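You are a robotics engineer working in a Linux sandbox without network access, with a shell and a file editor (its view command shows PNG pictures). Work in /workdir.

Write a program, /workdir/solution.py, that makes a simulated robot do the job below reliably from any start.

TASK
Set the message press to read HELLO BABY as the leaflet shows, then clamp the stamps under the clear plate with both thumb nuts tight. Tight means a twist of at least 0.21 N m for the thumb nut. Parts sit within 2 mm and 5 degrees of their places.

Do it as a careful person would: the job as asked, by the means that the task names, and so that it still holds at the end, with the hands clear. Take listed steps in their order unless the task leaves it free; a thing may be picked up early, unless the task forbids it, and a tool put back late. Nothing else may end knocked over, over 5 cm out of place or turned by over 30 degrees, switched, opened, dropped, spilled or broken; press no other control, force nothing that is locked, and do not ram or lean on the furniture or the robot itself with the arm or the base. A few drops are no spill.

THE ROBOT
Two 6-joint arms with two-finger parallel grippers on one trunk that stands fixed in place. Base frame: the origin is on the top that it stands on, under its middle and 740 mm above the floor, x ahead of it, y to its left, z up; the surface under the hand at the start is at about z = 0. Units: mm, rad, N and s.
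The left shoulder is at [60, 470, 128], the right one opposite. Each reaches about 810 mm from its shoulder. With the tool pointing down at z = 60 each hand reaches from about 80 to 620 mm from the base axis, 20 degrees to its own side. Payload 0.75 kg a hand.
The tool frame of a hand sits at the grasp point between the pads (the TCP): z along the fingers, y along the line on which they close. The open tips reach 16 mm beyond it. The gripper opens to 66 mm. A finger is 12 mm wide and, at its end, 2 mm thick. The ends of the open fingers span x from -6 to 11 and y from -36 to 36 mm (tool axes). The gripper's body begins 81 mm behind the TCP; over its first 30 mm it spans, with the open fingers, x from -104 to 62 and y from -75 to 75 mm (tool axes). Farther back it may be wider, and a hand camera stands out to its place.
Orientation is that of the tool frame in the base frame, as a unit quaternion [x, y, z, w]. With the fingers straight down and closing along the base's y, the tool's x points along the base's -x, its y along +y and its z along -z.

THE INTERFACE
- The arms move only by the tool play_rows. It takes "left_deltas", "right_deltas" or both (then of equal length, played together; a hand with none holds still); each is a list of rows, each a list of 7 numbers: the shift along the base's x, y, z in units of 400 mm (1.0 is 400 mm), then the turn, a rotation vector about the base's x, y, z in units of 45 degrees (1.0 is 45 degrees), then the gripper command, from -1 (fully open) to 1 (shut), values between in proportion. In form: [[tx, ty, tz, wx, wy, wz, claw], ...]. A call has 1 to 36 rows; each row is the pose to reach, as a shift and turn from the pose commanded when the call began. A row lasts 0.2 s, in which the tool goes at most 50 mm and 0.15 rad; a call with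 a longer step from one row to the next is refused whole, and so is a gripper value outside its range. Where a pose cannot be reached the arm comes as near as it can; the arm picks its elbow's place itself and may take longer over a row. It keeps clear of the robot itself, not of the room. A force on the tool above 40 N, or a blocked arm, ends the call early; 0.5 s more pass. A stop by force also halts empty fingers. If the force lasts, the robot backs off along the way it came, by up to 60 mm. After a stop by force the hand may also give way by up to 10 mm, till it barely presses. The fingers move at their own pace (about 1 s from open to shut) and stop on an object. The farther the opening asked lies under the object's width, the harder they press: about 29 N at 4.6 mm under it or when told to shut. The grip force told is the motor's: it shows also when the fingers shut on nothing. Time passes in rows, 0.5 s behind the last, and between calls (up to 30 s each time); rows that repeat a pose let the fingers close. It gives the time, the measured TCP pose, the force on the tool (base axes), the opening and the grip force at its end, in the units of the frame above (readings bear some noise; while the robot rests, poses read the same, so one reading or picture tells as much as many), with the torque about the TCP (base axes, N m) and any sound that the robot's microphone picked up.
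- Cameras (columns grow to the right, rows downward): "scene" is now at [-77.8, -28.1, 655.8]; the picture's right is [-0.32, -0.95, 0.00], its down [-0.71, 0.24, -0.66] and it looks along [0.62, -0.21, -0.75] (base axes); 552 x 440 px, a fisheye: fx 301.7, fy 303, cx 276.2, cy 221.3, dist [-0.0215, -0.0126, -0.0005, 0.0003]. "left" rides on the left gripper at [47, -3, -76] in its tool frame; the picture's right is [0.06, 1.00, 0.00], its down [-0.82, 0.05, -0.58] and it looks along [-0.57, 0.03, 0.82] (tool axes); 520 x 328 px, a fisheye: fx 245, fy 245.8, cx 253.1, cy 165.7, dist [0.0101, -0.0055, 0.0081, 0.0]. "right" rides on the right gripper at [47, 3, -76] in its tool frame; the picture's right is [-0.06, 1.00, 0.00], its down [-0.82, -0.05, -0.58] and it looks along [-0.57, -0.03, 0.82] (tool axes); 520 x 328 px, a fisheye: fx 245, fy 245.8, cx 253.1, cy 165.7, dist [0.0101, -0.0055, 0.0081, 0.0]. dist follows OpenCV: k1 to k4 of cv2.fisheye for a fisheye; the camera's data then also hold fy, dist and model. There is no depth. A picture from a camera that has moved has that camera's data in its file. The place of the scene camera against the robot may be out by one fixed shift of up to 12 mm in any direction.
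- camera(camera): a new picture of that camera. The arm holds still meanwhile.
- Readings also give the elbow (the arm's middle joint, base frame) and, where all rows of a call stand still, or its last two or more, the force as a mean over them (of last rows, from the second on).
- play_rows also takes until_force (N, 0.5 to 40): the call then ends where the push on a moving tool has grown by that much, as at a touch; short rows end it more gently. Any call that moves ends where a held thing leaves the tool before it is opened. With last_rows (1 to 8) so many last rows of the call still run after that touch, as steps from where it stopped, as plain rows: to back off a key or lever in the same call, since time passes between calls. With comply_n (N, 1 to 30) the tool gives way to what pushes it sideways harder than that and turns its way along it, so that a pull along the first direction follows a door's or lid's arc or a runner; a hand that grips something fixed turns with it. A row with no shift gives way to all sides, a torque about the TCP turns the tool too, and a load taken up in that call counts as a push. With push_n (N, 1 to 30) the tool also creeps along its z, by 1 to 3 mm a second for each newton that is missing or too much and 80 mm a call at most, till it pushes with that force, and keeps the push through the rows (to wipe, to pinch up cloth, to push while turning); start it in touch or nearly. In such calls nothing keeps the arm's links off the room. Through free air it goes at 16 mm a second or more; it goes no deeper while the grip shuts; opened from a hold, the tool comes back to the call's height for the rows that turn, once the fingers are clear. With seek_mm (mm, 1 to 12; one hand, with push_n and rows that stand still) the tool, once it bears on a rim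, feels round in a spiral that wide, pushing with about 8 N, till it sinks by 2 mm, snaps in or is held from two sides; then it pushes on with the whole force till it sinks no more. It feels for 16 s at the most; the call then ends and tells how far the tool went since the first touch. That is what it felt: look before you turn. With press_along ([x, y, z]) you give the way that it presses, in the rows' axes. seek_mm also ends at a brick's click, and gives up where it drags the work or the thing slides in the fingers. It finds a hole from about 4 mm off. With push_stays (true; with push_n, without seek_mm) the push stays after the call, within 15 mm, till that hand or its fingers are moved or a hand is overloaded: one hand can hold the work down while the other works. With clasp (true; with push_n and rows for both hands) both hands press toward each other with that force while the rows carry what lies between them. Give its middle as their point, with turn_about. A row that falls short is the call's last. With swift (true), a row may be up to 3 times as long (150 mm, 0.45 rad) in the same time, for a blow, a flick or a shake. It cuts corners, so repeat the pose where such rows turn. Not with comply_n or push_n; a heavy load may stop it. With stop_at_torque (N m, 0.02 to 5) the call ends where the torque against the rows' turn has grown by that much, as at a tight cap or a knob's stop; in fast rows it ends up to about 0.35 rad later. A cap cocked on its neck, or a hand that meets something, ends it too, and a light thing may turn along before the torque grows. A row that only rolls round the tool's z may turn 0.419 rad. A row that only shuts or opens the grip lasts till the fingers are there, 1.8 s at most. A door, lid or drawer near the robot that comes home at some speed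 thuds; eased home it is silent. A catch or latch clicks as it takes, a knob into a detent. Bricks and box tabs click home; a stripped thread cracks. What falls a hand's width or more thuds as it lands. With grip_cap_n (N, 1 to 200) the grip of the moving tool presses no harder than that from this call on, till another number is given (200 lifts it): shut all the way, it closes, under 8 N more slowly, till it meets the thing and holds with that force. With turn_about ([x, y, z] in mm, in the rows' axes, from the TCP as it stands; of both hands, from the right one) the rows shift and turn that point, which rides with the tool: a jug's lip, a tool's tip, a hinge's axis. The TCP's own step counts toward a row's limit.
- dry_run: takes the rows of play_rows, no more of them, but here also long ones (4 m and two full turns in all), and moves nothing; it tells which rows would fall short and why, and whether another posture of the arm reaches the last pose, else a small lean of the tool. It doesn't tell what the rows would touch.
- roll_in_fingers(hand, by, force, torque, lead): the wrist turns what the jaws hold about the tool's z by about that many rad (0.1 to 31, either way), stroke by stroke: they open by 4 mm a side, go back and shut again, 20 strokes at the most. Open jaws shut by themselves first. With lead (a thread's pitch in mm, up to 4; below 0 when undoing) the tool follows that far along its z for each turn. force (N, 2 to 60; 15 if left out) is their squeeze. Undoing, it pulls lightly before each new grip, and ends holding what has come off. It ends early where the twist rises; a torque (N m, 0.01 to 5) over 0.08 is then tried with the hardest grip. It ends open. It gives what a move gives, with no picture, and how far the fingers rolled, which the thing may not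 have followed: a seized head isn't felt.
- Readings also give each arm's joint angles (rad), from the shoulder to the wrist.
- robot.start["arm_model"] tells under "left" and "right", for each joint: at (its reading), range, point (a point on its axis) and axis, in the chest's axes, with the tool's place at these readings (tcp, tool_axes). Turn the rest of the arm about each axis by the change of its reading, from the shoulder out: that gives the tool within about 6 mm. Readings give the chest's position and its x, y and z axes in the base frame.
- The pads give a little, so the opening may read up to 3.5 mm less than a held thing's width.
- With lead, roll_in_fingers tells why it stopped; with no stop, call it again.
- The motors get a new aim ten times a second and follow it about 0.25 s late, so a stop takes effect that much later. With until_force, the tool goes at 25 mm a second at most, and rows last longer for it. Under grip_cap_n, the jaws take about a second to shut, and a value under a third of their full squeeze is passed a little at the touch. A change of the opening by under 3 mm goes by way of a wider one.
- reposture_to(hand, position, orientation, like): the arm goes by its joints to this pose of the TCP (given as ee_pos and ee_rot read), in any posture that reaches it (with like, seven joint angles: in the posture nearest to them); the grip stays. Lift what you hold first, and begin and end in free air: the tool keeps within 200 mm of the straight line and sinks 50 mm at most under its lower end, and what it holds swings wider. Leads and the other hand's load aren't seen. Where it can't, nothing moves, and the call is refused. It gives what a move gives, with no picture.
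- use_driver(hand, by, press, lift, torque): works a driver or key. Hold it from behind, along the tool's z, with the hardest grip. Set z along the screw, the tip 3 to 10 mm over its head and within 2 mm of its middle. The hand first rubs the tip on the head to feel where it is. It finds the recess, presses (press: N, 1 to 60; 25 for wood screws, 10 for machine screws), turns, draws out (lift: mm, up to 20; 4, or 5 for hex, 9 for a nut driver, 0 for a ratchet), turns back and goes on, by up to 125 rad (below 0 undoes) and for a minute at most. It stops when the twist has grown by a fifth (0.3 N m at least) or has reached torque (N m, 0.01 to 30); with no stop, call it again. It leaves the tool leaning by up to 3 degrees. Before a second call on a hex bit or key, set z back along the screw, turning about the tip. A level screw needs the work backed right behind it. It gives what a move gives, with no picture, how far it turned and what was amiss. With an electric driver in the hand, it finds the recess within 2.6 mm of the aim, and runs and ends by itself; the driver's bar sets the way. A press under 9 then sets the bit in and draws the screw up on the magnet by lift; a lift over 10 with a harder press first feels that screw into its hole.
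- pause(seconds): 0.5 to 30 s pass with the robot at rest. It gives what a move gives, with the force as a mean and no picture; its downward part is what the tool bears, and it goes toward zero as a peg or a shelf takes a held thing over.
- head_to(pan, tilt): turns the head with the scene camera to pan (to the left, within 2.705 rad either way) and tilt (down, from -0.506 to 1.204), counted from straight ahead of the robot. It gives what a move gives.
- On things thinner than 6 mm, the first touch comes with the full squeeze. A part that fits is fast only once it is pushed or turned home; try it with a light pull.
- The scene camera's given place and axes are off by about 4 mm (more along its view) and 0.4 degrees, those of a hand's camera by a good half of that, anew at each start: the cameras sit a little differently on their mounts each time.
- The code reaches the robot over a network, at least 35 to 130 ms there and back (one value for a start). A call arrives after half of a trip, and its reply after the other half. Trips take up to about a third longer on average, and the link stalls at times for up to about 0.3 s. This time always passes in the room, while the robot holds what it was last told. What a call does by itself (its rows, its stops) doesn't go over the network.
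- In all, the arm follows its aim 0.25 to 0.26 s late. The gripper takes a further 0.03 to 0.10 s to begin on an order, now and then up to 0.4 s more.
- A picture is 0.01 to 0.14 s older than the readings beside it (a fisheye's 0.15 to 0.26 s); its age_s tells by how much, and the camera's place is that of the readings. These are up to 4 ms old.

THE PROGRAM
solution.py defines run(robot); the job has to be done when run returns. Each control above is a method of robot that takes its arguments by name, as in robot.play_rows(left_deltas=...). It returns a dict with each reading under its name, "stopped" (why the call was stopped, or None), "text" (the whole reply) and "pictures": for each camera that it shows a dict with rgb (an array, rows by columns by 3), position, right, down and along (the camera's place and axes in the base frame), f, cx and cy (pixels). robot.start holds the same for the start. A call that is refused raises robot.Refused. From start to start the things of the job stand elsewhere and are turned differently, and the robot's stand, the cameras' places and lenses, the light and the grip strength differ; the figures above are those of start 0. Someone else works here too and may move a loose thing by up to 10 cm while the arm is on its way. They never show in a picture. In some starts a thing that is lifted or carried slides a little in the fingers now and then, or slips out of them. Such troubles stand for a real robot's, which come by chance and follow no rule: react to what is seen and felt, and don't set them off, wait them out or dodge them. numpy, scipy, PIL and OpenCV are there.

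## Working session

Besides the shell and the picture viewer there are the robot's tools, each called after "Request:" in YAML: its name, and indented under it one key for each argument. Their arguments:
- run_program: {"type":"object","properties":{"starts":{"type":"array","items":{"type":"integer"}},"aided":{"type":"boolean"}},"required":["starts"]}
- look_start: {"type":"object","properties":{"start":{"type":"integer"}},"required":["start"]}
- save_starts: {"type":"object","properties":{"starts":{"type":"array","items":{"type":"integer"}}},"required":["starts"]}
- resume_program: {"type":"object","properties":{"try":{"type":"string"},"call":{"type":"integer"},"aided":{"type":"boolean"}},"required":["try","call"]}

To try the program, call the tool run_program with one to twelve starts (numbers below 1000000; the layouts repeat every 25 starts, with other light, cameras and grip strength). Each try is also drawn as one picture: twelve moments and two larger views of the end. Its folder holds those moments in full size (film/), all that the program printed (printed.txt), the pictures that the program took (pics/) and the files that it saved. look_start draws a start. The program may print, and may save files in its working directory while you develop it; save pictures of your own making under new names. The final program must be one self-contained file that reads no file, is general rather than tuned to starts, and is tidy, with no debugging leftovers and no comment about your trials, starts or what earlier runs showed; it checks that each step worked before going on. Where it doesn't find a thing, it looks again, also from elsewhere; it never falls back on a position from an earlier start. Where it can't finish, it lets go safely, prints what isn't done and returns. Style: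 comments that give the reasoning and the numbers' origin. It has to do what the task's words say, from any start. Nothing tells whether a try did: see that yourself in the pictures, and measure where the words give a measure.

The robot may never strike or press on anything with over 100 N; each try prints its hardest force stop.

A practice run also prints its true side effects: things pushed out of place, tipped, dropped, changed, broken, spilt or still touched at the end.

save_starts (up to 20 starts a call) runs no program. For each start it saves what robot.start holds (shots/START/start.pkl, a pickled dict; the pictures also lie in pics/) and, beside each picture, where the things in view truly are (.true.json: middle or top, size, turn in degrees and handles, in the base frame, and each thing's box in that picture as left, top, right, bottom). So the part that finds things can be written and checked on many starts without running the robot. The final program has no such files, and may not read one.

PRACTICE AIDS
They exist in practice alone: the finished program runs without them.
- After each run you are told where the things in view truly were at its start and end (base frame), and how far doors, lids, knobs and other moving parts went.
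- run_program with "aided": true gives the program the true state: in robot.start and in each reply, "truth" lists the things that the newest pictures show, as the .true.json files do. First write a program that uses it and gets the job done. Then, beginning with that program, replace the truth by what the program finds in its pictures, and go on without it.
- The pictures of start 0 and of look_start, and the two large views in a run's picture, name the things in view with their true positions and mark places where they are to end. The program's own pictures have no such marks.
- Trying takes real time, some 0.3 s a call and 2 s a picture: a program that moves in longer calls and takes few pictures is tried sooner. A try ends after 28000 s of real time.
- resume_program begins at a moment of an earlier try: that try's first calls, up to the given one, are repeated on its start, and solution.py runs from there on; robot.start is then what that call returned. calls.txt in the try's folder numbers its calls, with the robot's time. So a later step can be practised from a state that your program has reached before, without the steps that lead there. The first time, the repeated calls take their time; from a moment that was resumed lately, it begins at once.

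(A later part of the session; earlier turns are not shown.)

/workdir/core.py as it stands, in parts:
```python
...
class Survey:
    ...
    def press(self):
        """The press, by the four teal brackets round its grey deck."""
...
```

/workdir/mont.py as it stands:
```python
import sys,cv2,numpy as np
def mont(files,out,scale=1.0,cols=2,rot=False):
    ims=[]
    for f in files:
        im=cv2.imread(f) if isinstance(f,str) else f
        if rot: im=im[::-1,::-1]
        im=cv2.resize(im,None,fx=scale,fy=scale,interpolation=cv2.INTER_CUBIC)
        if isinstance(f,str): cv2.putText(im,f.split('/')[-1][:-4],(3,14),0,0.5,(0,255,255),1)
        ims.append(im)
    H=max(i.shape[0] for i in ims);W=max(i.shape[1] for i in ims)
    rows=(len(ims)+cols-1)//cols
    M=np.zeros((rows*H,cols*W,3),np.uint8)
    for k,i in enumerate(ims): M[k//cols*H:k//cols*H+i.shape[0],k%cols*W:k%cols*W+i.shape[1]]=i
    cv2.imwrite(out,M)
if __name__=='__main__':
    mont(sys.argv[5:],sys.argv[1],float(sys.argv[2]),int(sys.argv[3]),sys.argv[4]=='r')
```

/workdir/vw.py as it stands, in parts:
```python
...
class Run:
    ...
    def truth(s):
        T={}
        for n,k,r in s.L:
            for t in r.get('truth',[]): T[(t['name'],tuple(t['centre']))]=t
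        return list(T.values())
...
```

Request:
run_program:
  starts: [51,56,62,63,130,131,132,133,134,135]
  aided: true

```text
start 51: the program ran to its end; ended at 1217 s after 742 calls; force stops 0; side effects: none; picture: runs/026_start51/film.png
truly, at the start (base frame, mm): letter b stamp middle [147.0, 184.0, 11.0], turned 147.0 degrees; letter o stamp middle [464.0, -83.0, 11.0], turned 81.0 degrees; letter y stamp middle [479.0, 82.0, 11.0], turned -96.0 degrees; letter l stamp middle [109.0, 87.0, 11.0], turned -92.0 degrees; letter a stamp middle [457.0, -30.0, 11.0], turned 83.0 degrees; letter e stamp middle [181.0, -379.0, 11.0], turned 116.0 degrees; letter l stamp middle [141.0, -245.0, 11.0], turned 64.0 degrees; letter h stamp middle [456.0, -125.0, 11.0], turned -103.0 degrees; letter b stamp middle [404.0, -381.0, 11.0], turned 76.0 degrees; clamp plate middle [470.0, 205.0, 18.0], turned 6.0 degrees; thumb nut middle [387.0, -316.0, 8.0], turned 130.0 degrees; thumb nut middle [408.0, -213.0, 8.0], turned 55.0 degrees; press frame middle [295.0, -130.0, 28.0], turned -90.0 degrees; letter r stamp middle [312.0, -317.0, 15.0], turned -90.0 degrees; letter f stamp middle [258.0, 57.0, 15.0], turned -90.0 degrees; letter v stamp middle [258.0, -365.0, 15.0], turned -90.0 degrees
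truly, at the end (base frame, mm): letter b stamp middle [273.0, -143.0, 22.0], turned -90.0 degrees; letter o stamp middle [316.0, -182.0, 22.0], turned 90.0 degrees; letter y stamp middle [273.0, -169.0, 22.0], turned -90.0 degrees; letter l stamp middle [317.0, -131.0, 22.0], turned -90.0 degrees; letter a stamp middle [273.0, -118.0, 22.0], turned -90.0 degrees; letter e stamp middle [317.0, -105.0, 22.0], turned -90.0 degrees; letter l stamp middle [316.0, -156.0, 22.0], turned -90.0 degrees; letter h stamp middle [317.0, -80.0, 22.0], turned -90.0 degrees; letter b stamp middle [273.0, -92.0, 22.0], turned -90.0 degrees; clamp plate middle [295.0, -131.0, 51.0], turned -90.0 degrees; thumb nut middle [295.0, -46.0, 46.0], turned 97.0 degrees; thumb nut middle [294.0, -214.0, 46.0], turned 93.0 degrees; letter v stamp middle [258.0, -365.0, 15.0], turned -90.0 degrees; letter r stamp middle [312.0, -317.0, 15.0], turned -90.0 degrees; press frame middle [295.0, -130.0, 28.0], turned -90.0 degrees
(dropped plate [173. -12. 103.] )
the arm was stopped: the held thing left
(dropped plate [212. -49. 101.] )
the arm was stopped: the held thing left
(dropped plate [243. -82. 108.] )
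the arm was stopped: the held thing left
the nut at y = 84 withstands 0.39 N m
the nut at y = -84 withstands 0.43 N m
the nut at y = -84 withstands 0.45 N m
the nut at y = 84 withstands 0.39 N m
DONE

start 56: the program ran to its end; ended at 850 s after 535 calls; force stops 0; side effects: none; picture: runs/026_start56/film.png
truly, at the start (base frame, mm): letter b stamp middle [176.0, 272.0, 11.0], turned 82.0 degrees; letter o stamp middle [402.0, -35.0, 11.0], turned 129.0 degrees; letter y stamp middle [265.0, 250.0, 11.0], turned -133.0 degrees; letter l stamp middle [92.0, 59.0, 11.0], turned -87.0 degrees; letter a stamp middle [454.0, -74.0, 11.0], turned 61.0 degrees; letter e stamp middle [469.0, -371.0, 11.0], turned 165.0 degrees; letter l stamp middle [410.0, -343.0, 11.0], turned 171.0 degrees; letter h stamp middle [485.0, -426.0, 11.0], turned 72.0 degrees; letter b stamp middle [407.0, -274.0, 11.0], turned -77.0 degrees; clamp plate middle [556.0, 132.0, 18.0], turned 172.0 degrees; thumb nut middle [484.0, -181.0, 8.0], turned -106.0 degrees; thumb nut middle [403.0, -105.0, 8.0], turned -175.0 degrees; press frame middle [295.0, -130.0, 28.0], turned -90.0 degrees; letter f stamp middle [258.0, 57.0, 15.0], turned -90.0 degrees; letter r stamp middle [312.0, -317.0, 15.0], turned -90.0 degrees; letter v stamp middle [258.0, -365.0, 15.0], turned -90.0 degrees
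truly, at the end (base frame, mm): letter b stamp middle [273.0, -143.0, 22.0], turned -90.0 degrees; letter o stamp middle [316.0, -182.0, 22.0], turned 90.0 degrees; letter y stamp middle [273.0, -169.0, 22.0], turned -90.0 degrees; letter l stamp middle [317.0, -156.0, 22.0], turned -90.0 degrees; letter a stamp middle [273.0, -118.0, 22.0], turned -90.0 degrees; letter e stamp middle [317.0, -105.0, 22.0], turned -90.0 degrees; letter l stamp middle [317.0, -131.0, 22.0], turned -90.0 degrees; letter h stamp middle [317.0, -80.0, 22.0], turned 90.0 degrees; letter b stamp middle [273.0, -92.0, 22.0], turned -90.0 degrees; clamp plate middle [295.0, -130.0, 51.0], turned 89.0 degrees; thumb nut middle [295.0, -46.0, 46.0], turned -83.0 degrees; thumb nut middle [294.0, -214.0, 46.0], turned 93.0 degrees; letter v stamp middle [258.0, -365.0, 15.0], turned -90.0 degrees; letter r stamp middle [312.0, -317.0, 15.0], turned -90.0 degrees; press frame middle [295.0, -130.0, 28.0], turned -90.0 degrees
(dropped plate [192. -35. 107.] )
the arm was stopped: the held thing left
the nut at y = 84 withstands 0.39 N m
the nut at y = -84 withstands 0.47 N m
the nut at y = -84 withstands 0.44 N m
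the nut at y = 84 withstands 0.44 N m
DONE

start 62: the program ran to its end; ended at 826 s after 536 calls; force stops 0; side effects: none; picture: runs/026_start62/film.png
truly, at the start (base frame, mm): letter b stamp middle [169.0, 235.0, 11.0], turned 3.0 degrees; letter o stamp middle [258.0, 105.0, 15.0], turned -90.0 degrees; letter y stamp middle [148.0, 95.0, 11.0], turned 122.0 degrees; letter l stamp middle [440.0, 59.0, 11.0], turned -95.0 degrees; letter a stamp middle [400.0, -218.0, 11.0], turned 158.0 degrees; letter e stamp middle [372.0, -454.0, 11.0], turned 6.0 degrees; letter l stamp middle [326.0, -272.0, 11.0], turned -58.0 degrees; letter h stamp middle [387.0, -346.0, 11.0], turned 67.0 degrees; letter b stamp middle [179.0, -326.0, 11.0], turned -171.0 degrees; clamp plate middle [398.0, 196.0, 18.0], turned 98.0 degrees; thumb nut middle [122.0, -150.0, 8.0], turned 91.0 degrees; thumb nut middle [450.0, -43.0, 8.0], turned -74.0 degrees; press frame middle [295.0, -130.0, 28.0], turned -90.0 degrees; letter f stamp middle [258.0, 57.0, 15.0], turned -90.0 degrees; letter r stamp middle [312.0, -317.0, 15.0], turned -90.0 degrees; leaflet middle [632.0, -55.0, 133.0], turned -89.0 degrees
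truly, at the end (base frame, mm): letter b stamp middle [273.0, -143.0, 22.0], turned -90.0 degrees; letter o stamp middle [317.0, -181.0, 22.0], turned -91.0 degrees; letter y stamp middle [273.0, -169.0, 22.0], turned -90.0 degrees; letter l stamp middle [317.0, -156.0, 22.0], turned -90.0 degrees; letter a stamp middle [273.0, -117.0, 22.0], turned -90.0 degrees; letter e stamp middle [317.0, -105.0, 22.0], turned -90.0 degrees; letter l stamp middle [316.0, -130.0, 22.0], turned -89.0 degrees; letter h stamp middle [316.0, -79.0, 22.0], turned 90.0 degrees; letter b stamp middle [273.0, -92.0, 22.0], turned -90.0 degrees; clamp plate middle [219.0, -69.0, 33.0], turned 85.0 degrees; thumb nut middle [122.0, -150.0, 8.0], turned 91.0 degrees; thumb nut middle [450.0, -43.0, 8.0], turned -74.0 degrees; letter v stamp middle [258.0, -365.0, 15.0], turned -90.0 degrees; letter r stamp middle [312.0, -317.0, 15.0], turned -90.0 degrees; press frame middle [295.0, -130.0, 28.0], turned -90.0 degrees
the plate has slipped out of the fingers
(dropped plate [378. 178. 104.] )
the arm was stopped: the held thing left
(dropped plate [388. 185. 108.] )
the arm was stopped: the held thing left
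(dropped plate [215.  47. 104.] )
the arm was stopped: the held thing left
(dropped plate [262. -53. 106.] )
the arm was stopped: the held thing left
not done: no plate was found

start 63: the program ran to its end; ended at 828 s after 523 calls; force stops 0; side effects: none; picture: runs/026_start63/film.png
truly, at the start (base frame, mm): letter b stamp middle [183.0, 320.0, 11.0], turned -104.0 degrees; letter o stamp middle [146.0, 4.0, 11.0], turned -68.0 degrees; letter y stamp middle [397.0, 30.0, 11.0], turned 67.0 degrees; letter l stamp middle [93.0, 130.0, 11.0], turned -147.0 degrees; letter a stamp middle [175.0, 226.0, 11.0], turned -68.0 degrees; letter e stamp middle [386.0, -369.0, 11.0], turned -138.0 degrees; letter l stamp middle [276.0, -401.0, 11.0], turned 1.0 degrees; letter h stamp middle [401.0, -319.0, 11.0], turned 115.0 degrees; letter b stamp middle [430.0, -83.0, 11.0], turned 68.0 degrees; clamp plate middle [480.0, 176.0, 18.0], turned 16.0 degrees; thumb nut middle [144.0, -72.0, 8.0], turned 8.0 degrees; thumb nut middle [435.0, -256.0, 8.0], turned -141.0 degrees; press frame middle [295.0, -30.0, 28.0], turned -90.0 degrees; letter r stamp middle [312.0, -217.0, 15.0], turned -90.0 degrees; letter v stamp middle [258.0, -265.0, 15.0], turned -90.0 degrees; letter f stamp middle [258.0, 157.0, 15.0], turned -90.0 degrees
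truly, at the end (base frame, mm): letter b stamp middle [273.0, -43.0, 22.0], turned -90.0 degrees; letter o stamp middle [317.0, -81.0, 22.0], turned -90.0 degrees; letter y stamp middle [273.0, -68.0, 22.0], turned -90.0 degrees; letter l stamp middle [317.0, -30.0, 22.0], turned -90.0 degrees; letter a stamp middle [273.0, -17.0, 22.0], turned -91.0 degrees; letter e stamp middle [317.0, -5.0, 22.0], turned -90.0 degrees; letter l stamp middle [317.0, -56.0, 22.0], turned -90.0 degrees; letter h stamp middle [317.0, 21.0, 22.0], turned 90.0 degrees; letter b stamp middle [273.0, 8.0, 22.0], turned -90.0 degrees; clamp plate middle [294.0, -30.0, 51.0], turned 90.0 degrees; thumb nut middle [295.0, 54.0, 46.0], turned -41.0 degrees; thumb nut middle [294.0, -114.0, 46.0], turned 140.0 degrees; letter v stamp middle [258.0, -265.0, 15.0], turned -90.0 degrees; letter r stamp middle [312.0, -217.0, 15.0], turned -90.0 degrees; letter f stamp middle [258.0, 157.0, 15.0], turned -90.0 degrees
the stamp L is no longer where it was
the nut at y = 84 withstands 0.46 N m
the nut at y = -84 withstands 0.39 N m
the nut at y = -84 withstands 0.43 N m
the nut at y = 84 withstands 0.42 N m
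DONE

start 130: the program ran to its end; ended at 997 s after 564 calls; force stops 0; side effects: none; picture: runs/026_start130/film.png
truly, at the start (base frame, mm): letter b stamp middle [1.0, 284.0, 11.0], turned -5.0 degrees; letter o stamp middle [119.0, 344.0, 11.0], turned 42.0 degrees; letter y stamp middle [249.0, 399.0, 11.0], turned 118.0 degrees; letter l stamp middle [294.0, 345.0, 11.0], turned 98.0 degrees; letter a stamp middle [316.0, -51.0, 11.0], turned 61.0 degrees; letter e stamp middle [307.0, -234.0, 11.0], turned 175.0 degrees; letter l stamp middle [201.0, -122.0, 11.0], turned 120.0 degrees; letter h stamp middle [405.0, -90.0, 11.0], turned -39.0 degrees; letter b stamp middle [3.0, -177.0, 11.0], turned -25.0 degrees; clamp plate middle [316.0, 184.0, 18.0], turned -90.0 degrees; thumb nut middle [79.0, -16.0, 8.0], turned -171.0 degrees; thumb nut middle [287.0, -175.0, 8.0], turned -142.0 degrees; letter f stamp middle [158.0, 207.0, 15.0], turned -90.0 degrees; letter v stamp middle [158.0, -215.0, 15.0], turned -90.0 degrees; letter r stamp middle [212.0, -167.0, 15.0], turned -90.0 degrees
truly, at the end (base frame, mm): letter b stamp middle [173.0, 58.0, 22.0], turned -90.0 degrees; letter o stamp middle [217.0, -31.0, 22.0], turned 90.0 degrees; letter y stamp middle [173.0, -18.0, 22.0], turned -90.0 degrees; letter l stamp middle [217.0, 20.0, 22.0], turned -90.0 degrees; letter a stamp middle [173.0, 33.0, 22.0], turned -90.0 degrees; letter e stamp middle [217.0, 46.0, 22.0], turned -90.0 degrees; letter l stamp middle [217.0, -6.0, 22.0], turned -90.0 degrees; letter h stamp middle [217.0, 71.0, 22.0], turned -90.0 degrees; letter b stamp middle [173.0, 7.0, 22.0], turned -90.0 degrees; clamp plate middle [195.0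, 20.0, 51.0], turned -90.0 degrees; thumb nut middle [194.0, -64.0, 46.0], turned -176.0 degrees; thumb nut middle [196.0, 104.0, 46.0], turned -95.0 degrees; letter v stamp middle [158.0, -215.0, 15.0], turned -90.0 degrees; letter f stamp middle [158.0, 207.0, 15.0], turned -90.0 degrees; letter r stamp middle [212.0, -167.0, 15.0], turned -90.0 degrees
the nut at y = 84 withstands 0.40 N m
the nut at y = -84 withstands 0.39 N m
the nut at y = -84 withstands 0.43 N m
the nut at y = 84 withstands 0.49 N m
DONE

start 131: the program ran to its end; ended at 1014 s after 660 calls; force stops 0; side effects: none; picture: runs/026_start131/film.png
truly, at the start (base frame, mm): letter b stamp middle [176.0, 272.0, 11.0], turned 82.0 degrees; letter o stamp middle [402.0, -35.0, 11.0], turned 129.0 degrees; letter y stamp middle [265.0, 250.0, 11.0], turned -133.0 degrees; letter l stamp middle [92.0, 59.0, 11.0], turned -87.0 degrees; letter a stamp middle [454.0, -74.0, 11.0], turned 61.0 degrees; letter e stamp middle [469.0, -371.0, 11.0], turned 165.0 degrees; letter l stamp middle [410.0, -343.0, 11.0], turned 171.0 degrees; letter h stamp middle [485.0, -426.0, 11.0], turned 72.0 degrees; letter b stamp middle [407.0, -274.0, 11.0], turned -77.0 degrees; clamp plate middle [556.0, 132.0, 18.0], turned 172.0 degrees; thumb nut middle [484.0, -181.0, 8.0], turned -106.0 degrees; thumb nut middle [403.0, -105.0, 8.0], turned -175.0 degrees; press frame middle [295.0, -130.0, 28.0], turned -90.0 degrees; letter f stamp middle [258.0, 57.0, 15.0], turned -90.0 degrees; letter r stamp middle [312.0, -317.0, 15.0], turned -90.0 degrees; letter v stamp middle [258.0, -365.0, 15.0], turned -90.0 degrees
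truly, at the end (base frame, mm): letter b stamp middle [273.0, -143.0, 22.0], turned -90.0 degrees; letter o stamp middle [316.0, -182.0, 22.0], turned 90.0 degrees; letter y stamp middle [273.0, -169.0, 22.0], turned -90.0 degrees; letter l stamp middle [317.0, -156.0, 22.0], turned -90.0 degrees; letter a stamp middle [273.0, -118.0, 22.0], turned -90.0 degrees; letter e stamp middle [317.0, -105.0, 22.0], turned -90.0 degrees; letter l stamp middle [317.0, -131.0, 22.0], turned -90.0 degrees; letter h stamp middle [317.0, -79.0, 22.0], turned 90.0 degrees; letter b stamp middle [273.0, -92.0, 22.0], turned -90.0 degrees; clamp plate middle [295.0, -131.0, 51.0], turned 89.0 degrees; thumb nut middle [295.0, -46.0, 46.0], turned -84.0 degrees; thumb nut middle [294.0, -214.0, 46.0], turned 144.0 degrees; letter v stamp middle [258.0, -365.0, 15.0], turned -90.0 degrees; letter r stamp middle [312.0, -317.0, 15.0], turned -90.0 degrees; press frame middle [295.0, -130.0, 28.0], turned -90.0 degrees
(dropped plate [487.  58. 106.] )
the arm was stopped: the held thing left
(dropped plate [207. -89. 102.] )
the arm was stopped: the held thing left
(dropped plate [203. -90. 106.] )
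the arm was stopped: the held thing left
(dropped plate [203. -93. 107.] )
the arm was stopped: the held thing left
the nut at y = 84 withstands 0.47 N m
the nut at y = -84 withstands 0.40 N m
the nut at y = -84 withstands 0.42 N m
the nut at y = 84 withstands 0.44 N m
DONE

start 132: the program ran to its end; ended at 872 s after 542 calls; force stops 0; side effects: none; picture: runs/026_start132/film.png
truly, at the start (base frame, mm): letter b stamp middle [386.0, 44.0, 11.0], turned -100.0 degrees; letter o stamp middle [175.0, 37.0, 11.0], turned 100.0 degrees; letter y stamp middle [80.0, 86.0, 11.0], turned -115.0 degrees; letter l stamp middle [287.0, 237.0, 11.0], turned 80.0 degrees; letter a stamp middle [438.0, -89.0, 11.0], turned 67.0 degrees; letter e stamp middle [408.0, -223.0, 11.0], turned 75.0 degrees; letter l stamp middle [415.0, -367.0, 11.0], turned 131.0 degrees; letter h stamp middle [495.0, -348.0, 11.0], turned 120.0 degrees; letter b stamp middle [224.0, -485.0, 11.0], turned -123.0 degrees; clamp plate middle [438.0, 194.0, 18.0], turned -87.0 degrees; thumb nut middle [418.0, -19.0, 8.0], turned -123.0 degrees; thumb nut middle [171.0, -319.0, 8.0], turned -95.0 degrees; press frame middle [295.0, -130.0, 28.0], turned -90.0 degrees; letter r stamp middle [312.0, -317.0, 15.0], turned -90.0 degrees; letter f stamp middle [258.0, 57.0, 15.0], turned -90.0 degrees; letter v stamp middle [258.0, -365.0, 15.0], turned -90.0 degrees
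truly, at the end (base frame, mm): letter b stamp middle [273.0, -92.0, 22.0], turned -90.0 degrees; letter o stamp middle [317.0, -182.0, 22.0], turned 89.0 degrees; letter y stamp middle [273.0, -168.0, 22.0], turned -90.0 degrees; letter l stamp middle [317.0, -156.0, 22.0], turned -90.0 degrees; letter a stamp middle [273.0, -117.0, 22.0], turned -90.0 degrees; letter e stamp middle [317.0, -105.0, 22.0], turned -90.0 degrees; letter l stamp middle [317.0, -130.0, 22.0], turned -90.0 degrees; letter h stamp middle [317.0, -79.0, 22.0], turned -91.0 degrees; letter b stamp middle [273.0, -143.0, 22.0], turned -90.0 degrees; clamp plate middle [295.0, -131.0, 51.0], turned 90.0 degrees; thumb nut middle [294.0, -214.0, 46.0], turned 94.0 degrees; thumb nut middle [295.0, -46.0, 46.0], turned -175.0 degrees; letter v stamp middle [258.0, -365.0, 15.0], turned -90.0 degrees; letter r stamp middle [312.0, -317.0, 15.0], turned -90.0 degrees; press frame middle [295.0, -130.0, 28.0], turned -90.0 degrees
(dropped plate [233.  39. 104.] )
the arm was stopped: the held thing left
the nut at y = 84 withstands 0.39 N m
the nut at y = -84 withstands 0.55 N m
the nut at y = -84 withstands 0.44 N m
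the nut at y = 84 withstands 0.41 N m
DONE

start 133: the program ran to its end; ended at 1041 s after 636 calls; force stops 0; side effects: none; picture: runs/026_start133/film.png
truly, at the start (base frame, mm): letter b stamp middle [376.0, 34.0, 11.0], turned -67.0 degrees; letter o stamp middle [15.0, 157.0, 11.0], turned 27.0 degrees; letter y stamp middle [342.0, 2.0, 11.0], turned 140.0 degrees; letter l stamp middle [54.0, 84.0, 11.0], turned -152.0 degrees; letter a stamp middle [133.0, 143.0, 11.0], turned -67.0 degrees; letter e stamp middle [136.0, -274.0, 11.0], turned -125.0 degrees; letter l stamp middle [41.0, -220.0, 11.0], turned 59.0 degrees; letter h stamp middle [137.0, -337.0, 11.0], turned -93.0 degrees; letter b stamp middle [342.0, -235.0, 11.0], turned -78.0 degrees; clamp plate middle [396.0, 185.0, 18.0], turned -90.0 degrees; thumb nut middle [393.0, -407.0, 8.0], turned -101.0 degrees; thumb nut middle [273.0, -428.0, 8.0], turned 151.0 degrees; letter f stamp middle [208.0, 107.0, 15.0], turned -90.0 degrees; letter r stamp middle [262.0, -267.0, 15.0], turned -90.0 degrees; leaflet middle [568.0, -149.0, 133.0], turned -96.0 degrees; press frame middle [245.0, -80.0, 28.0], turned -90.0 degrees
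truly, at the end (base frame, mm): letter b stamp middle [223.0, -93.0, 22.0], turned -90.0 degrees; letter o stamp middle [266.0, -131.0, 22.0], turned -90.0 degrees; letter y stamp middle [223.0, -119.0, 22.0], turned -90.0 degrees; letter l stamp middle [266.0, -106.0, 22.0], turned -90.0 degrees; letter a stamp middle [222.0, -67.0, 22.0], turned -90.0 degrees; letter e stamp middle [266.0, -55.0, 22.0], turned -90.0 degrees; letter l stamp middle [266.0, -81.0, 22.0], turned -90.0 degrees; letter h stamp middle [266.0, -29.0, 22.0], turned -90.0 degrees; letter b stamp middle [223.0, -42.0, 22.0], turned -90.0 degrees; clamp plate middle [244.0, -80.0, 51.0], turned 90.0 degrees; thumb nut middle [244.0, -164.0, 46.0], turned -83.0 degrees; thumb nut middle [244.0, 4.0, 46.0], turned 143.0 degrees; letter v stamp middle [208.0, -315.0, 15.0], turned -90.0 degrees; letter r stamp middle [262.0, -267.0, 15.0], turned -90.0 degrees; letter f stamp middle [208.0, 107.0, 15.0], turned -90.0 degrees; leaflet middle [568.0, -149.0, 133.0], turned -96.0 degrees
(dropped plate [351. 121. 105.] )
the arm was stopped: the held thing left
(dropped plate [265. -30. 101.] )
the arm was stopped: the held thing left
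the nut at y = 84 withstands 0.39 N m
the nut at y = -84 withstands 0.40 N m
the nut at y = -84 withstands 0.44 N m
the nut at y = 84 withstands 0.42 N m
DONE

start 134: the program ran to its end; ended at 1039 s after 626 calls; force stops 0; side effects: none; picture: runs/026_start134/film.png
truly, at the start (base frame, mm): letter b stamp middle [24.0, 211.0, 11.0], turned -158.0 degrees; letter o stamp middle [126.0, 341.0, 11.0], turned 73.0 degrees; letter y stamp middle [342.0, 72.0, 11.0], turned 22.0 degrees; letter l stamp middle [376.0, -44.0, 11.0], turned 104.0 degrees; letter a stamp middle [327.0, -3.0, 11.0], turned 59.0 degrees; letter e stamp middle [420.0, 70.0, 11.0], turned 134.0 degrees; letter l stamp middle [410.0, -132.0, 11.0], turned 116.0 degrees; letter h stamp middle [386.0, -309.0, 11.0], turned 99.0 degrees; letter b stamp middle [346.0, -118.0, 11.0], turned 127.0 degrees; clamp plate middle [368.0, 312.0, 18.0], turned -58.0 degrees; thumb nut middle [485.0, -241.0, 8.0], turned 135.0 degrees; thumb nut middle [357.0, -208.0, 8.0], turned -90.0 degrees; press frame middle [245.0, -30.0, 28.0], turned -90.0 degrees; letter r stamp middle [262.0, -217.0, 15.0], turned -90.0 degrees; leaflet middle [588.0, 26.0, 133.0], turned -95.0 degrees; letter f stamp middle [208.0, 157.0, 15.0], turned -90.0 degrees
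truly, at the end (base frame, mm): letter b stamp middle [223.0, 8.0, 22.0], turned -90.0 degrees; letter o stamp middle [267.0, -81.0, 22.0], turned -90.0 degrees; letter y stamp middle [223.0, -68.0, 22.0], turned -90.0 degrees; letter l stamp middle [267.0, -56.0, 22.0], turned -90.0 degrees; letter a stamp middle [223.0, -18.0, 22.0], turned -90.0 degrees; letter e stamp middle [267.0, -5.0, 22.0], turned -90.0 degrees; letter l stamp middle [267.0, -31.0, 22.0], turned -90.0 degrees; letter h stamp middle [267.0, 21.0, 22.0], turned 90.0 degrees; letter b stamp middle [223.0, -43.0, 22.0], turned -90.0 degrees; clamp plate middle [245.0, -31.0, 51.0], turned -90.0 degrees; thumb nut middle [244.0, -114.0, 46.0], turned -173.0 degrees; thumb nut middle [246.0, 54.0, 46.0], turned -171.0 degrees; letter v stamp middle [208.0, -265.0, 15.0], turned -90.0 degrees; letter r stamp middle [262.0, -217.0, 15.0], turned -90.0 degrees; letter f stamp middle [208.0, 157.0, 15.0], turned -90.0 degrees
the stamp H is no longer where it was
the left arm was stopped: stopped in row 8 (left hand): the held thing left the tool; the commanded pose is now the measured one
(dropped plate [287. 114. 102.] )
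the arm was stopped: the held thing left
(dropped plate [323. 113. 113.] )
the arm was stopped: the held thing left
(dropped plate [332. 120. 114.] )
the arm was stopped: the held thing left
the nut at y = 84 withstands 0.41 N m
the nut at y = -84 withstands 0.43 N m
the nut at y = -84 withstands 0.49 N m
the nut at y = 84 withstands 0.48 N m
DONE

start 135: the program ran to its end; ended at 1098 s after 672 calls; force stops 0; side effects: none; picture: runs/026_start135/film.png
truly, at the start (base frame, mm): letter b stamp middle [117.0, 183.0, 11.0], turned -124.0 degrees; letter o stamp middle [122.0, -84.0, 11.0], turned 154.0 degrees; letter y stamp middle [284.0, 257.0, 11.0], turned -166.0 degrees; letter l stamp middle [181.0, 13.0, 11.0], turned -55.0 degrees; letter a stamp middle [345.0, -188.0, 11.0], turned -126.0 degrees; letter e stamp middle [346.0, -383.0, 11.0], turned 31.0 degrees; letter l stamp middle [422.0, -259.0, 11.0], turned 43.0 degrees; letter h stamp middle [340.0, -307.0, 11.0], turned 72.0 degrees; letter b stamp middle [424.0, -471.0, 11.0], turned -145.0 degrees; clamp plate middle [409.0, 35.0, 18.0], turned -108.0 degrees; thumb nut middle [477.0, -360.0, 8.0], turned 68.0 degrees; thumb nut middle [114.0, -285.0, 8.0], turned -78.0 degrees; press frame middle [245.0, -130.0, 28.0], turned -90.0 degrees; letter f stamp middle [208.0, 57.0, 15.0], turned -90.0 degrees; letter r stamp middle [262.0, -317.0, 15.0], turned -90.0 degrees; letter v stamp middle [208.0, -365.0, 15.0], turned -90.0 degrees
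truly, at the end (base frame, mm): letter b stamp middle [223.0, -143.0, 22.0], turned -90.0 degrees; letter o stamp middle [267.0, -182.0, 22.0], turned -90.0 degrees; letter y stamp middle [223.0, -169.0, 22.0], turned -90.0 degrees; letter l stamp middle [267.0, -156.0, 22.0], turned -90.0 degrees; letter a stamp middle [223.0, -118.0, 22.0], turned -90.0 degrees; letter e stamp middle [267.0, -105.0, 22.0], turned -90.0 degrees; letter l stamp middle [267.0, -130.0, 22.0], turned -90.0 degrees; letter h stamp middle [267.0, -79.0, 22.0], turned 90.0 degrees; letter b stamp middle [223.0, -92.0, 22.0], turned -90.0 degrees; clamp plate middle [245.0, -130.0, 51.0], turned -90.0 degrees; thumb nut middle [244.0, -214.0, 46.0], turned 7.0 degrees; thumb nut middle [245.0, -46.0, 46.0], turned -177.0 degrees; letter v stamp middle [208.0, -365.0, 15.0], turned -90.0 degrees; letter r stamp middle [262.0, -317.0, 15.0], turned -90.0 degrees; press frame middle [245.0, -130.0, 28.0], turned -90.0 degrees
the stamp H is no longer where it was
(dropped plate [297. -97. 142.] )
the arm was stopped: the held thing left
the nut at y = 84 withstands 0.44 N m
the nut at y = -84 withstands 0.43 N m
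the nut at y = -84 withstands 0.49 N m
the nut at y = 84 withstands 0.41 N m
DONE
```

```bash
cd /workdir && grep -B12 -A14 "TROUBLE the plate has slipped" runs/026_start62/notes.txt | cut -c1-170; echo ======; grep -B10 -A25 "TROUBLE the left arm was stopped: stopped in" runs/026_start134/notes.txt | cut -c1-200; echo =====; tac runs/026_start62/notes.txt | sed '/DROPPED/q' | tac | cut -c1-130 | grep -v stock | head -40
```

```text
[c307 v103 t441] seated? stamp A A 0.97 0.73 [-0.59  0.4   0.    5.09  8.56 19.13]
[c307 v103 t441]   press 0.85 368 [ 0.01 -0.06  0.55 -1.86 -6.38 -1.42]
[c307 v103 t441] seated? stamp B B 0.98 0.78 [-0.26  0.13 -0.04  7.03  9.52 14.09]
[c307 v103 t441]   press 0.85 368 [ 0.01 -0.06  0.55 -1.86 -6.38 -1.42]
[c307 v103 t441] seated? stamp Y Y 0.97 0.64 [-0.19  0.54 -0.04 14.75 10.35  0.57]
[c307 v103 t441] checkpoint 307
[c307 v103 t441] MOVE plate [404.87 201.02   0.88] left 4.66 42.4 False [160.   0.]
[c311 v104 t452]   plate 0.95
[c311 v104 t452] measure plate [ 1.47  3.39  1.11 12.82  8.51  4.35]
[c313 v104 t455]   lower 4.01 2.02 3.3
[c314 v104 t456]   lower -1.59 0.45 2.0
[c315 v104 t457] gripped plate 26.8 0.44
[c317 v105 t459] TROUBLE the plate has slipped out of the fingers
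[c320 v105 t462] checkpoint 320
[c322 v106 t465] stock [('stamp', [340.0, 582.0], 0.031), ('stamp', [236.0, 582.0], 0.029), ('stamp', [-86.0, -98.0], 0.025), ('stamp', [492.0, 588.0], 0.025), ('stamp', 
[c324 v107 t468]   plate 0.95
[c324 v107 t468] measure plate [-2.72  0.88  3.06 -0.26 -2.49 35.9 ]
[c324 v107 t468] MOVE plate [403.22 202.69   0.13] left 4.16 42.4 False [160.   0.]
[c327 v108 t472]   plate 0.94
[c327 v108 t472] measure plate [1.48 1.03 1.96 4.83 6.61 3.86]
[c329 v108 t475]   lower 3.34 1.36 2.9
[c330 v108 t476]   lower 0.04 1.41 2.8
[c331 v108 t477] gripped plate 27.0 1.41
[c333 v109 t479]   load 0.95 0.95 [ 0.52 -1.01 -1.24 -8.53 -3.1  -6.09] 27.0 [0.95, 0.95, 0.95]
[c336 v109 t483] DROPPED plate [378.26 177.67 104.05] None
[c337 v109 t485] TROUBLE the arm was stopped: the held thing left
[c340 v109 t489] checkpoint 340
======
[c292 v98 t462]   press 0.88 405 [ 0.14  0.23 -0.1  -1.04 -1.02  1.1 ]
[c292 v98 t462] seated? stamp Y Y 0.96 0.8 [-0.32  0.43  0.02  8.07 -3.23 -9.68]
[c292 v98 t462] checkpoint 292
[c292 v98 t462] MOVE plate [356.03 320.58   1.37] left 0.6 42.4 True [237.94 -25.05]
[c296 v99 t471]   plate 0.94
[c296 v99 t471] measure plate [-1.57 -0.22 -3.77 -3.63  9.86 -3.81]
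[c298 v99 t474]   lower 2.68 0.64 3.6
[c299 v99 t476]   lower -0.46 0.13 2.6
[c300 v99 t477] gripped plate 26.7 0.12
[c302 v100 t479]   load 0.59 0.59 [-0.05  0.13 -0.93 -2.67 -5.7   4.07] 26.7 [0.59, 0.59, 0.59]
[c303 v100 t481] TROUBLE the left arm was stopped: stopped in row 8 (left hand): the held thing left the tool; the commanded pose is now the measured one
[c306 v100 t485] checkpoint 306
[c308 v101 t487] stock [('stamp', [242.0, -346.0], 0.024), ('stamp', [256.0, 54.0], 0.06), ('plate', [350.0, 318.0], 1.0)]
[c310 v102 t491]   upright L L 0.63 0.34 0.77
[c310 v102 t491]   upright L L 0.62 0.35 1.46
[c310 v102 t491] measure stamp None
[c310 v102 t491] measure nut None
[c312 v103 t494]   plate 0.99
[c312 v103 t494] measure plate [ 5.32  1.02 -1.61  6.39  5.15 53.61]
[c312 v103 t494] MOVE plate [354.22 321.4    0.84] left 0.1 42.4 True [237.94 -25.05]
[c315 v104 t498]   plate 0.94
[c315 v104 t498] measure plate [-1.35 -0.16 -3.45  5.18  6.49 -1.9 ]
[c317 v104 t501]   lower 1.75 -0.29 3.3
[c318 v104 t502]   lower 0.37 0.03 2.2
[c319 v104 t503] gripped plate 27.2 -0.7
[c321 v105 t505]   load 0.75 0.75 [  1.23  -0.04  -0.89  -5.87 -12.55  -4.67] 27.2 [0.75, 0.75, 0.75]
[c324 v105 t510] DROPPED plate [287.1  113.96 102.28] None
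[c325 v105 t512] TROUBLE the arm was stopped: the held thing left
[c328 v105 t516] checkpoint 328
[c330 v106 t518] stock [('stamp', [242.0, -346.0], 0.024), ('stamp', [236.0, 42.0], 0.073), ('stamp', [238.0, 0.0], 0.062)]
[c330 v106 t518]   fallen plate 0.75 48
[c332 v107 t522]   plate 0.69
[c332 v107 t522] measure plate [ 0.18 -0.07 -0.13  3.24 -4.38 -2.62]
[c334 v108 t525]   upright H H 0.97 0.88 1.14
[c334 v108 t525] measure stamp H [ 20.4  -15.29  -2.02  -5.19  19.2    5.76]
[c334 v108 t525] measure nut None
=====
[c401 v123 t579] DROPPED plate [261.93 -53.07 105.72] None
[c402 v123 t580] TROUBLE the arm was stopped: the held thing left
[c405 v123 t585] checkpoint 405
[c407 v124 t587]   fallen plate 0.44 24
[c409 v125 t591]   upright Y Y 0.51 0.19 0.27
[c409 v125 t591]   upright Y Y 0.5 0.19 0.53
[c409 v125 t591] measure stamp None
[c409 v125 t591] measure nut None
[c416 v126 t608] measure stamp None
[c416 v126 t608] measure nut None
[c421 v127 t623]   upright V V 0.5 0.2 0.06
[c421 v127 t623]   upright V V 0.53 0.26 0.12
[c421 v127 t623] measure stamp None
[c421 v127 t623] measure nut None
[c423 v128 t625]   upright L L 0.58 0.41 0.83
[c423 v128 t625]   upright L L 0.58 0.41 1.29
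[c423 v128 t625] measure stamp None
[c423 v128 t625] measure nut None
[c426 v129 t632]   fallen plate 0 0
[c428 v130 t635]   upright F L 0.48 0.51 0.3
[c428 v130 t635]   upright L L 0.51 0.44 0.2
[c428 v130 t635] measure stamp None
[c428 v130 t635] measure nut None
[c430 v131 t637]   upright Y Y 0.5 0.27 0.12
[c430 v131 t637]   upright Y Y 0.49 0.32 8.1
[c430 v131 t637] measure stamp None
[c430 v131 t637] measure nut None
[c432 v132 t639]   upright V V 0.37 0.32 0.23
[c432 v132 t639]   upright V Y 0.31 0.32 0.5
[c432 v132 t639] measure stamp None
[c432 v132 t639] measure nut None
[c434 v133 t642]   upright F L 0.39 0.46 0.43
[c434 v133 t642]   upright L L 0.49 0.34 0.65
[c434 v133 t642] measure stamp None
[c434 v133 t642] measure nut None
[c436 v134 t644]   upright Y Y 0.58 0.26 0.09
[c436 v134 t644]   upright Y Y 0.59 0.25 0.33
[c436 v134 t644] measure stamp None
[c436 v134 t644] measure nut None
[c439 v135 t653]   fallen plate 0 0
```

```bash
cd /workdir && python vw.py 026_start62 2 1 124 && python - <<'EOF'
from vw import *
R=Run('026_start62');print([t for t in R.truth() if 'plate' in t['name']][-1]);print(R.press[:2,3])
EOF
```

```text
{'name': 'clamp plate', 'centre': [219.0, -69.0, 33.0], 'size': [198.0, 78.0, 35.0], 'yaw': 85.0, 'tilt': 25, 'foot_top_z': [0.0, 65.0]}
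[ 303.07 -123.31]
```

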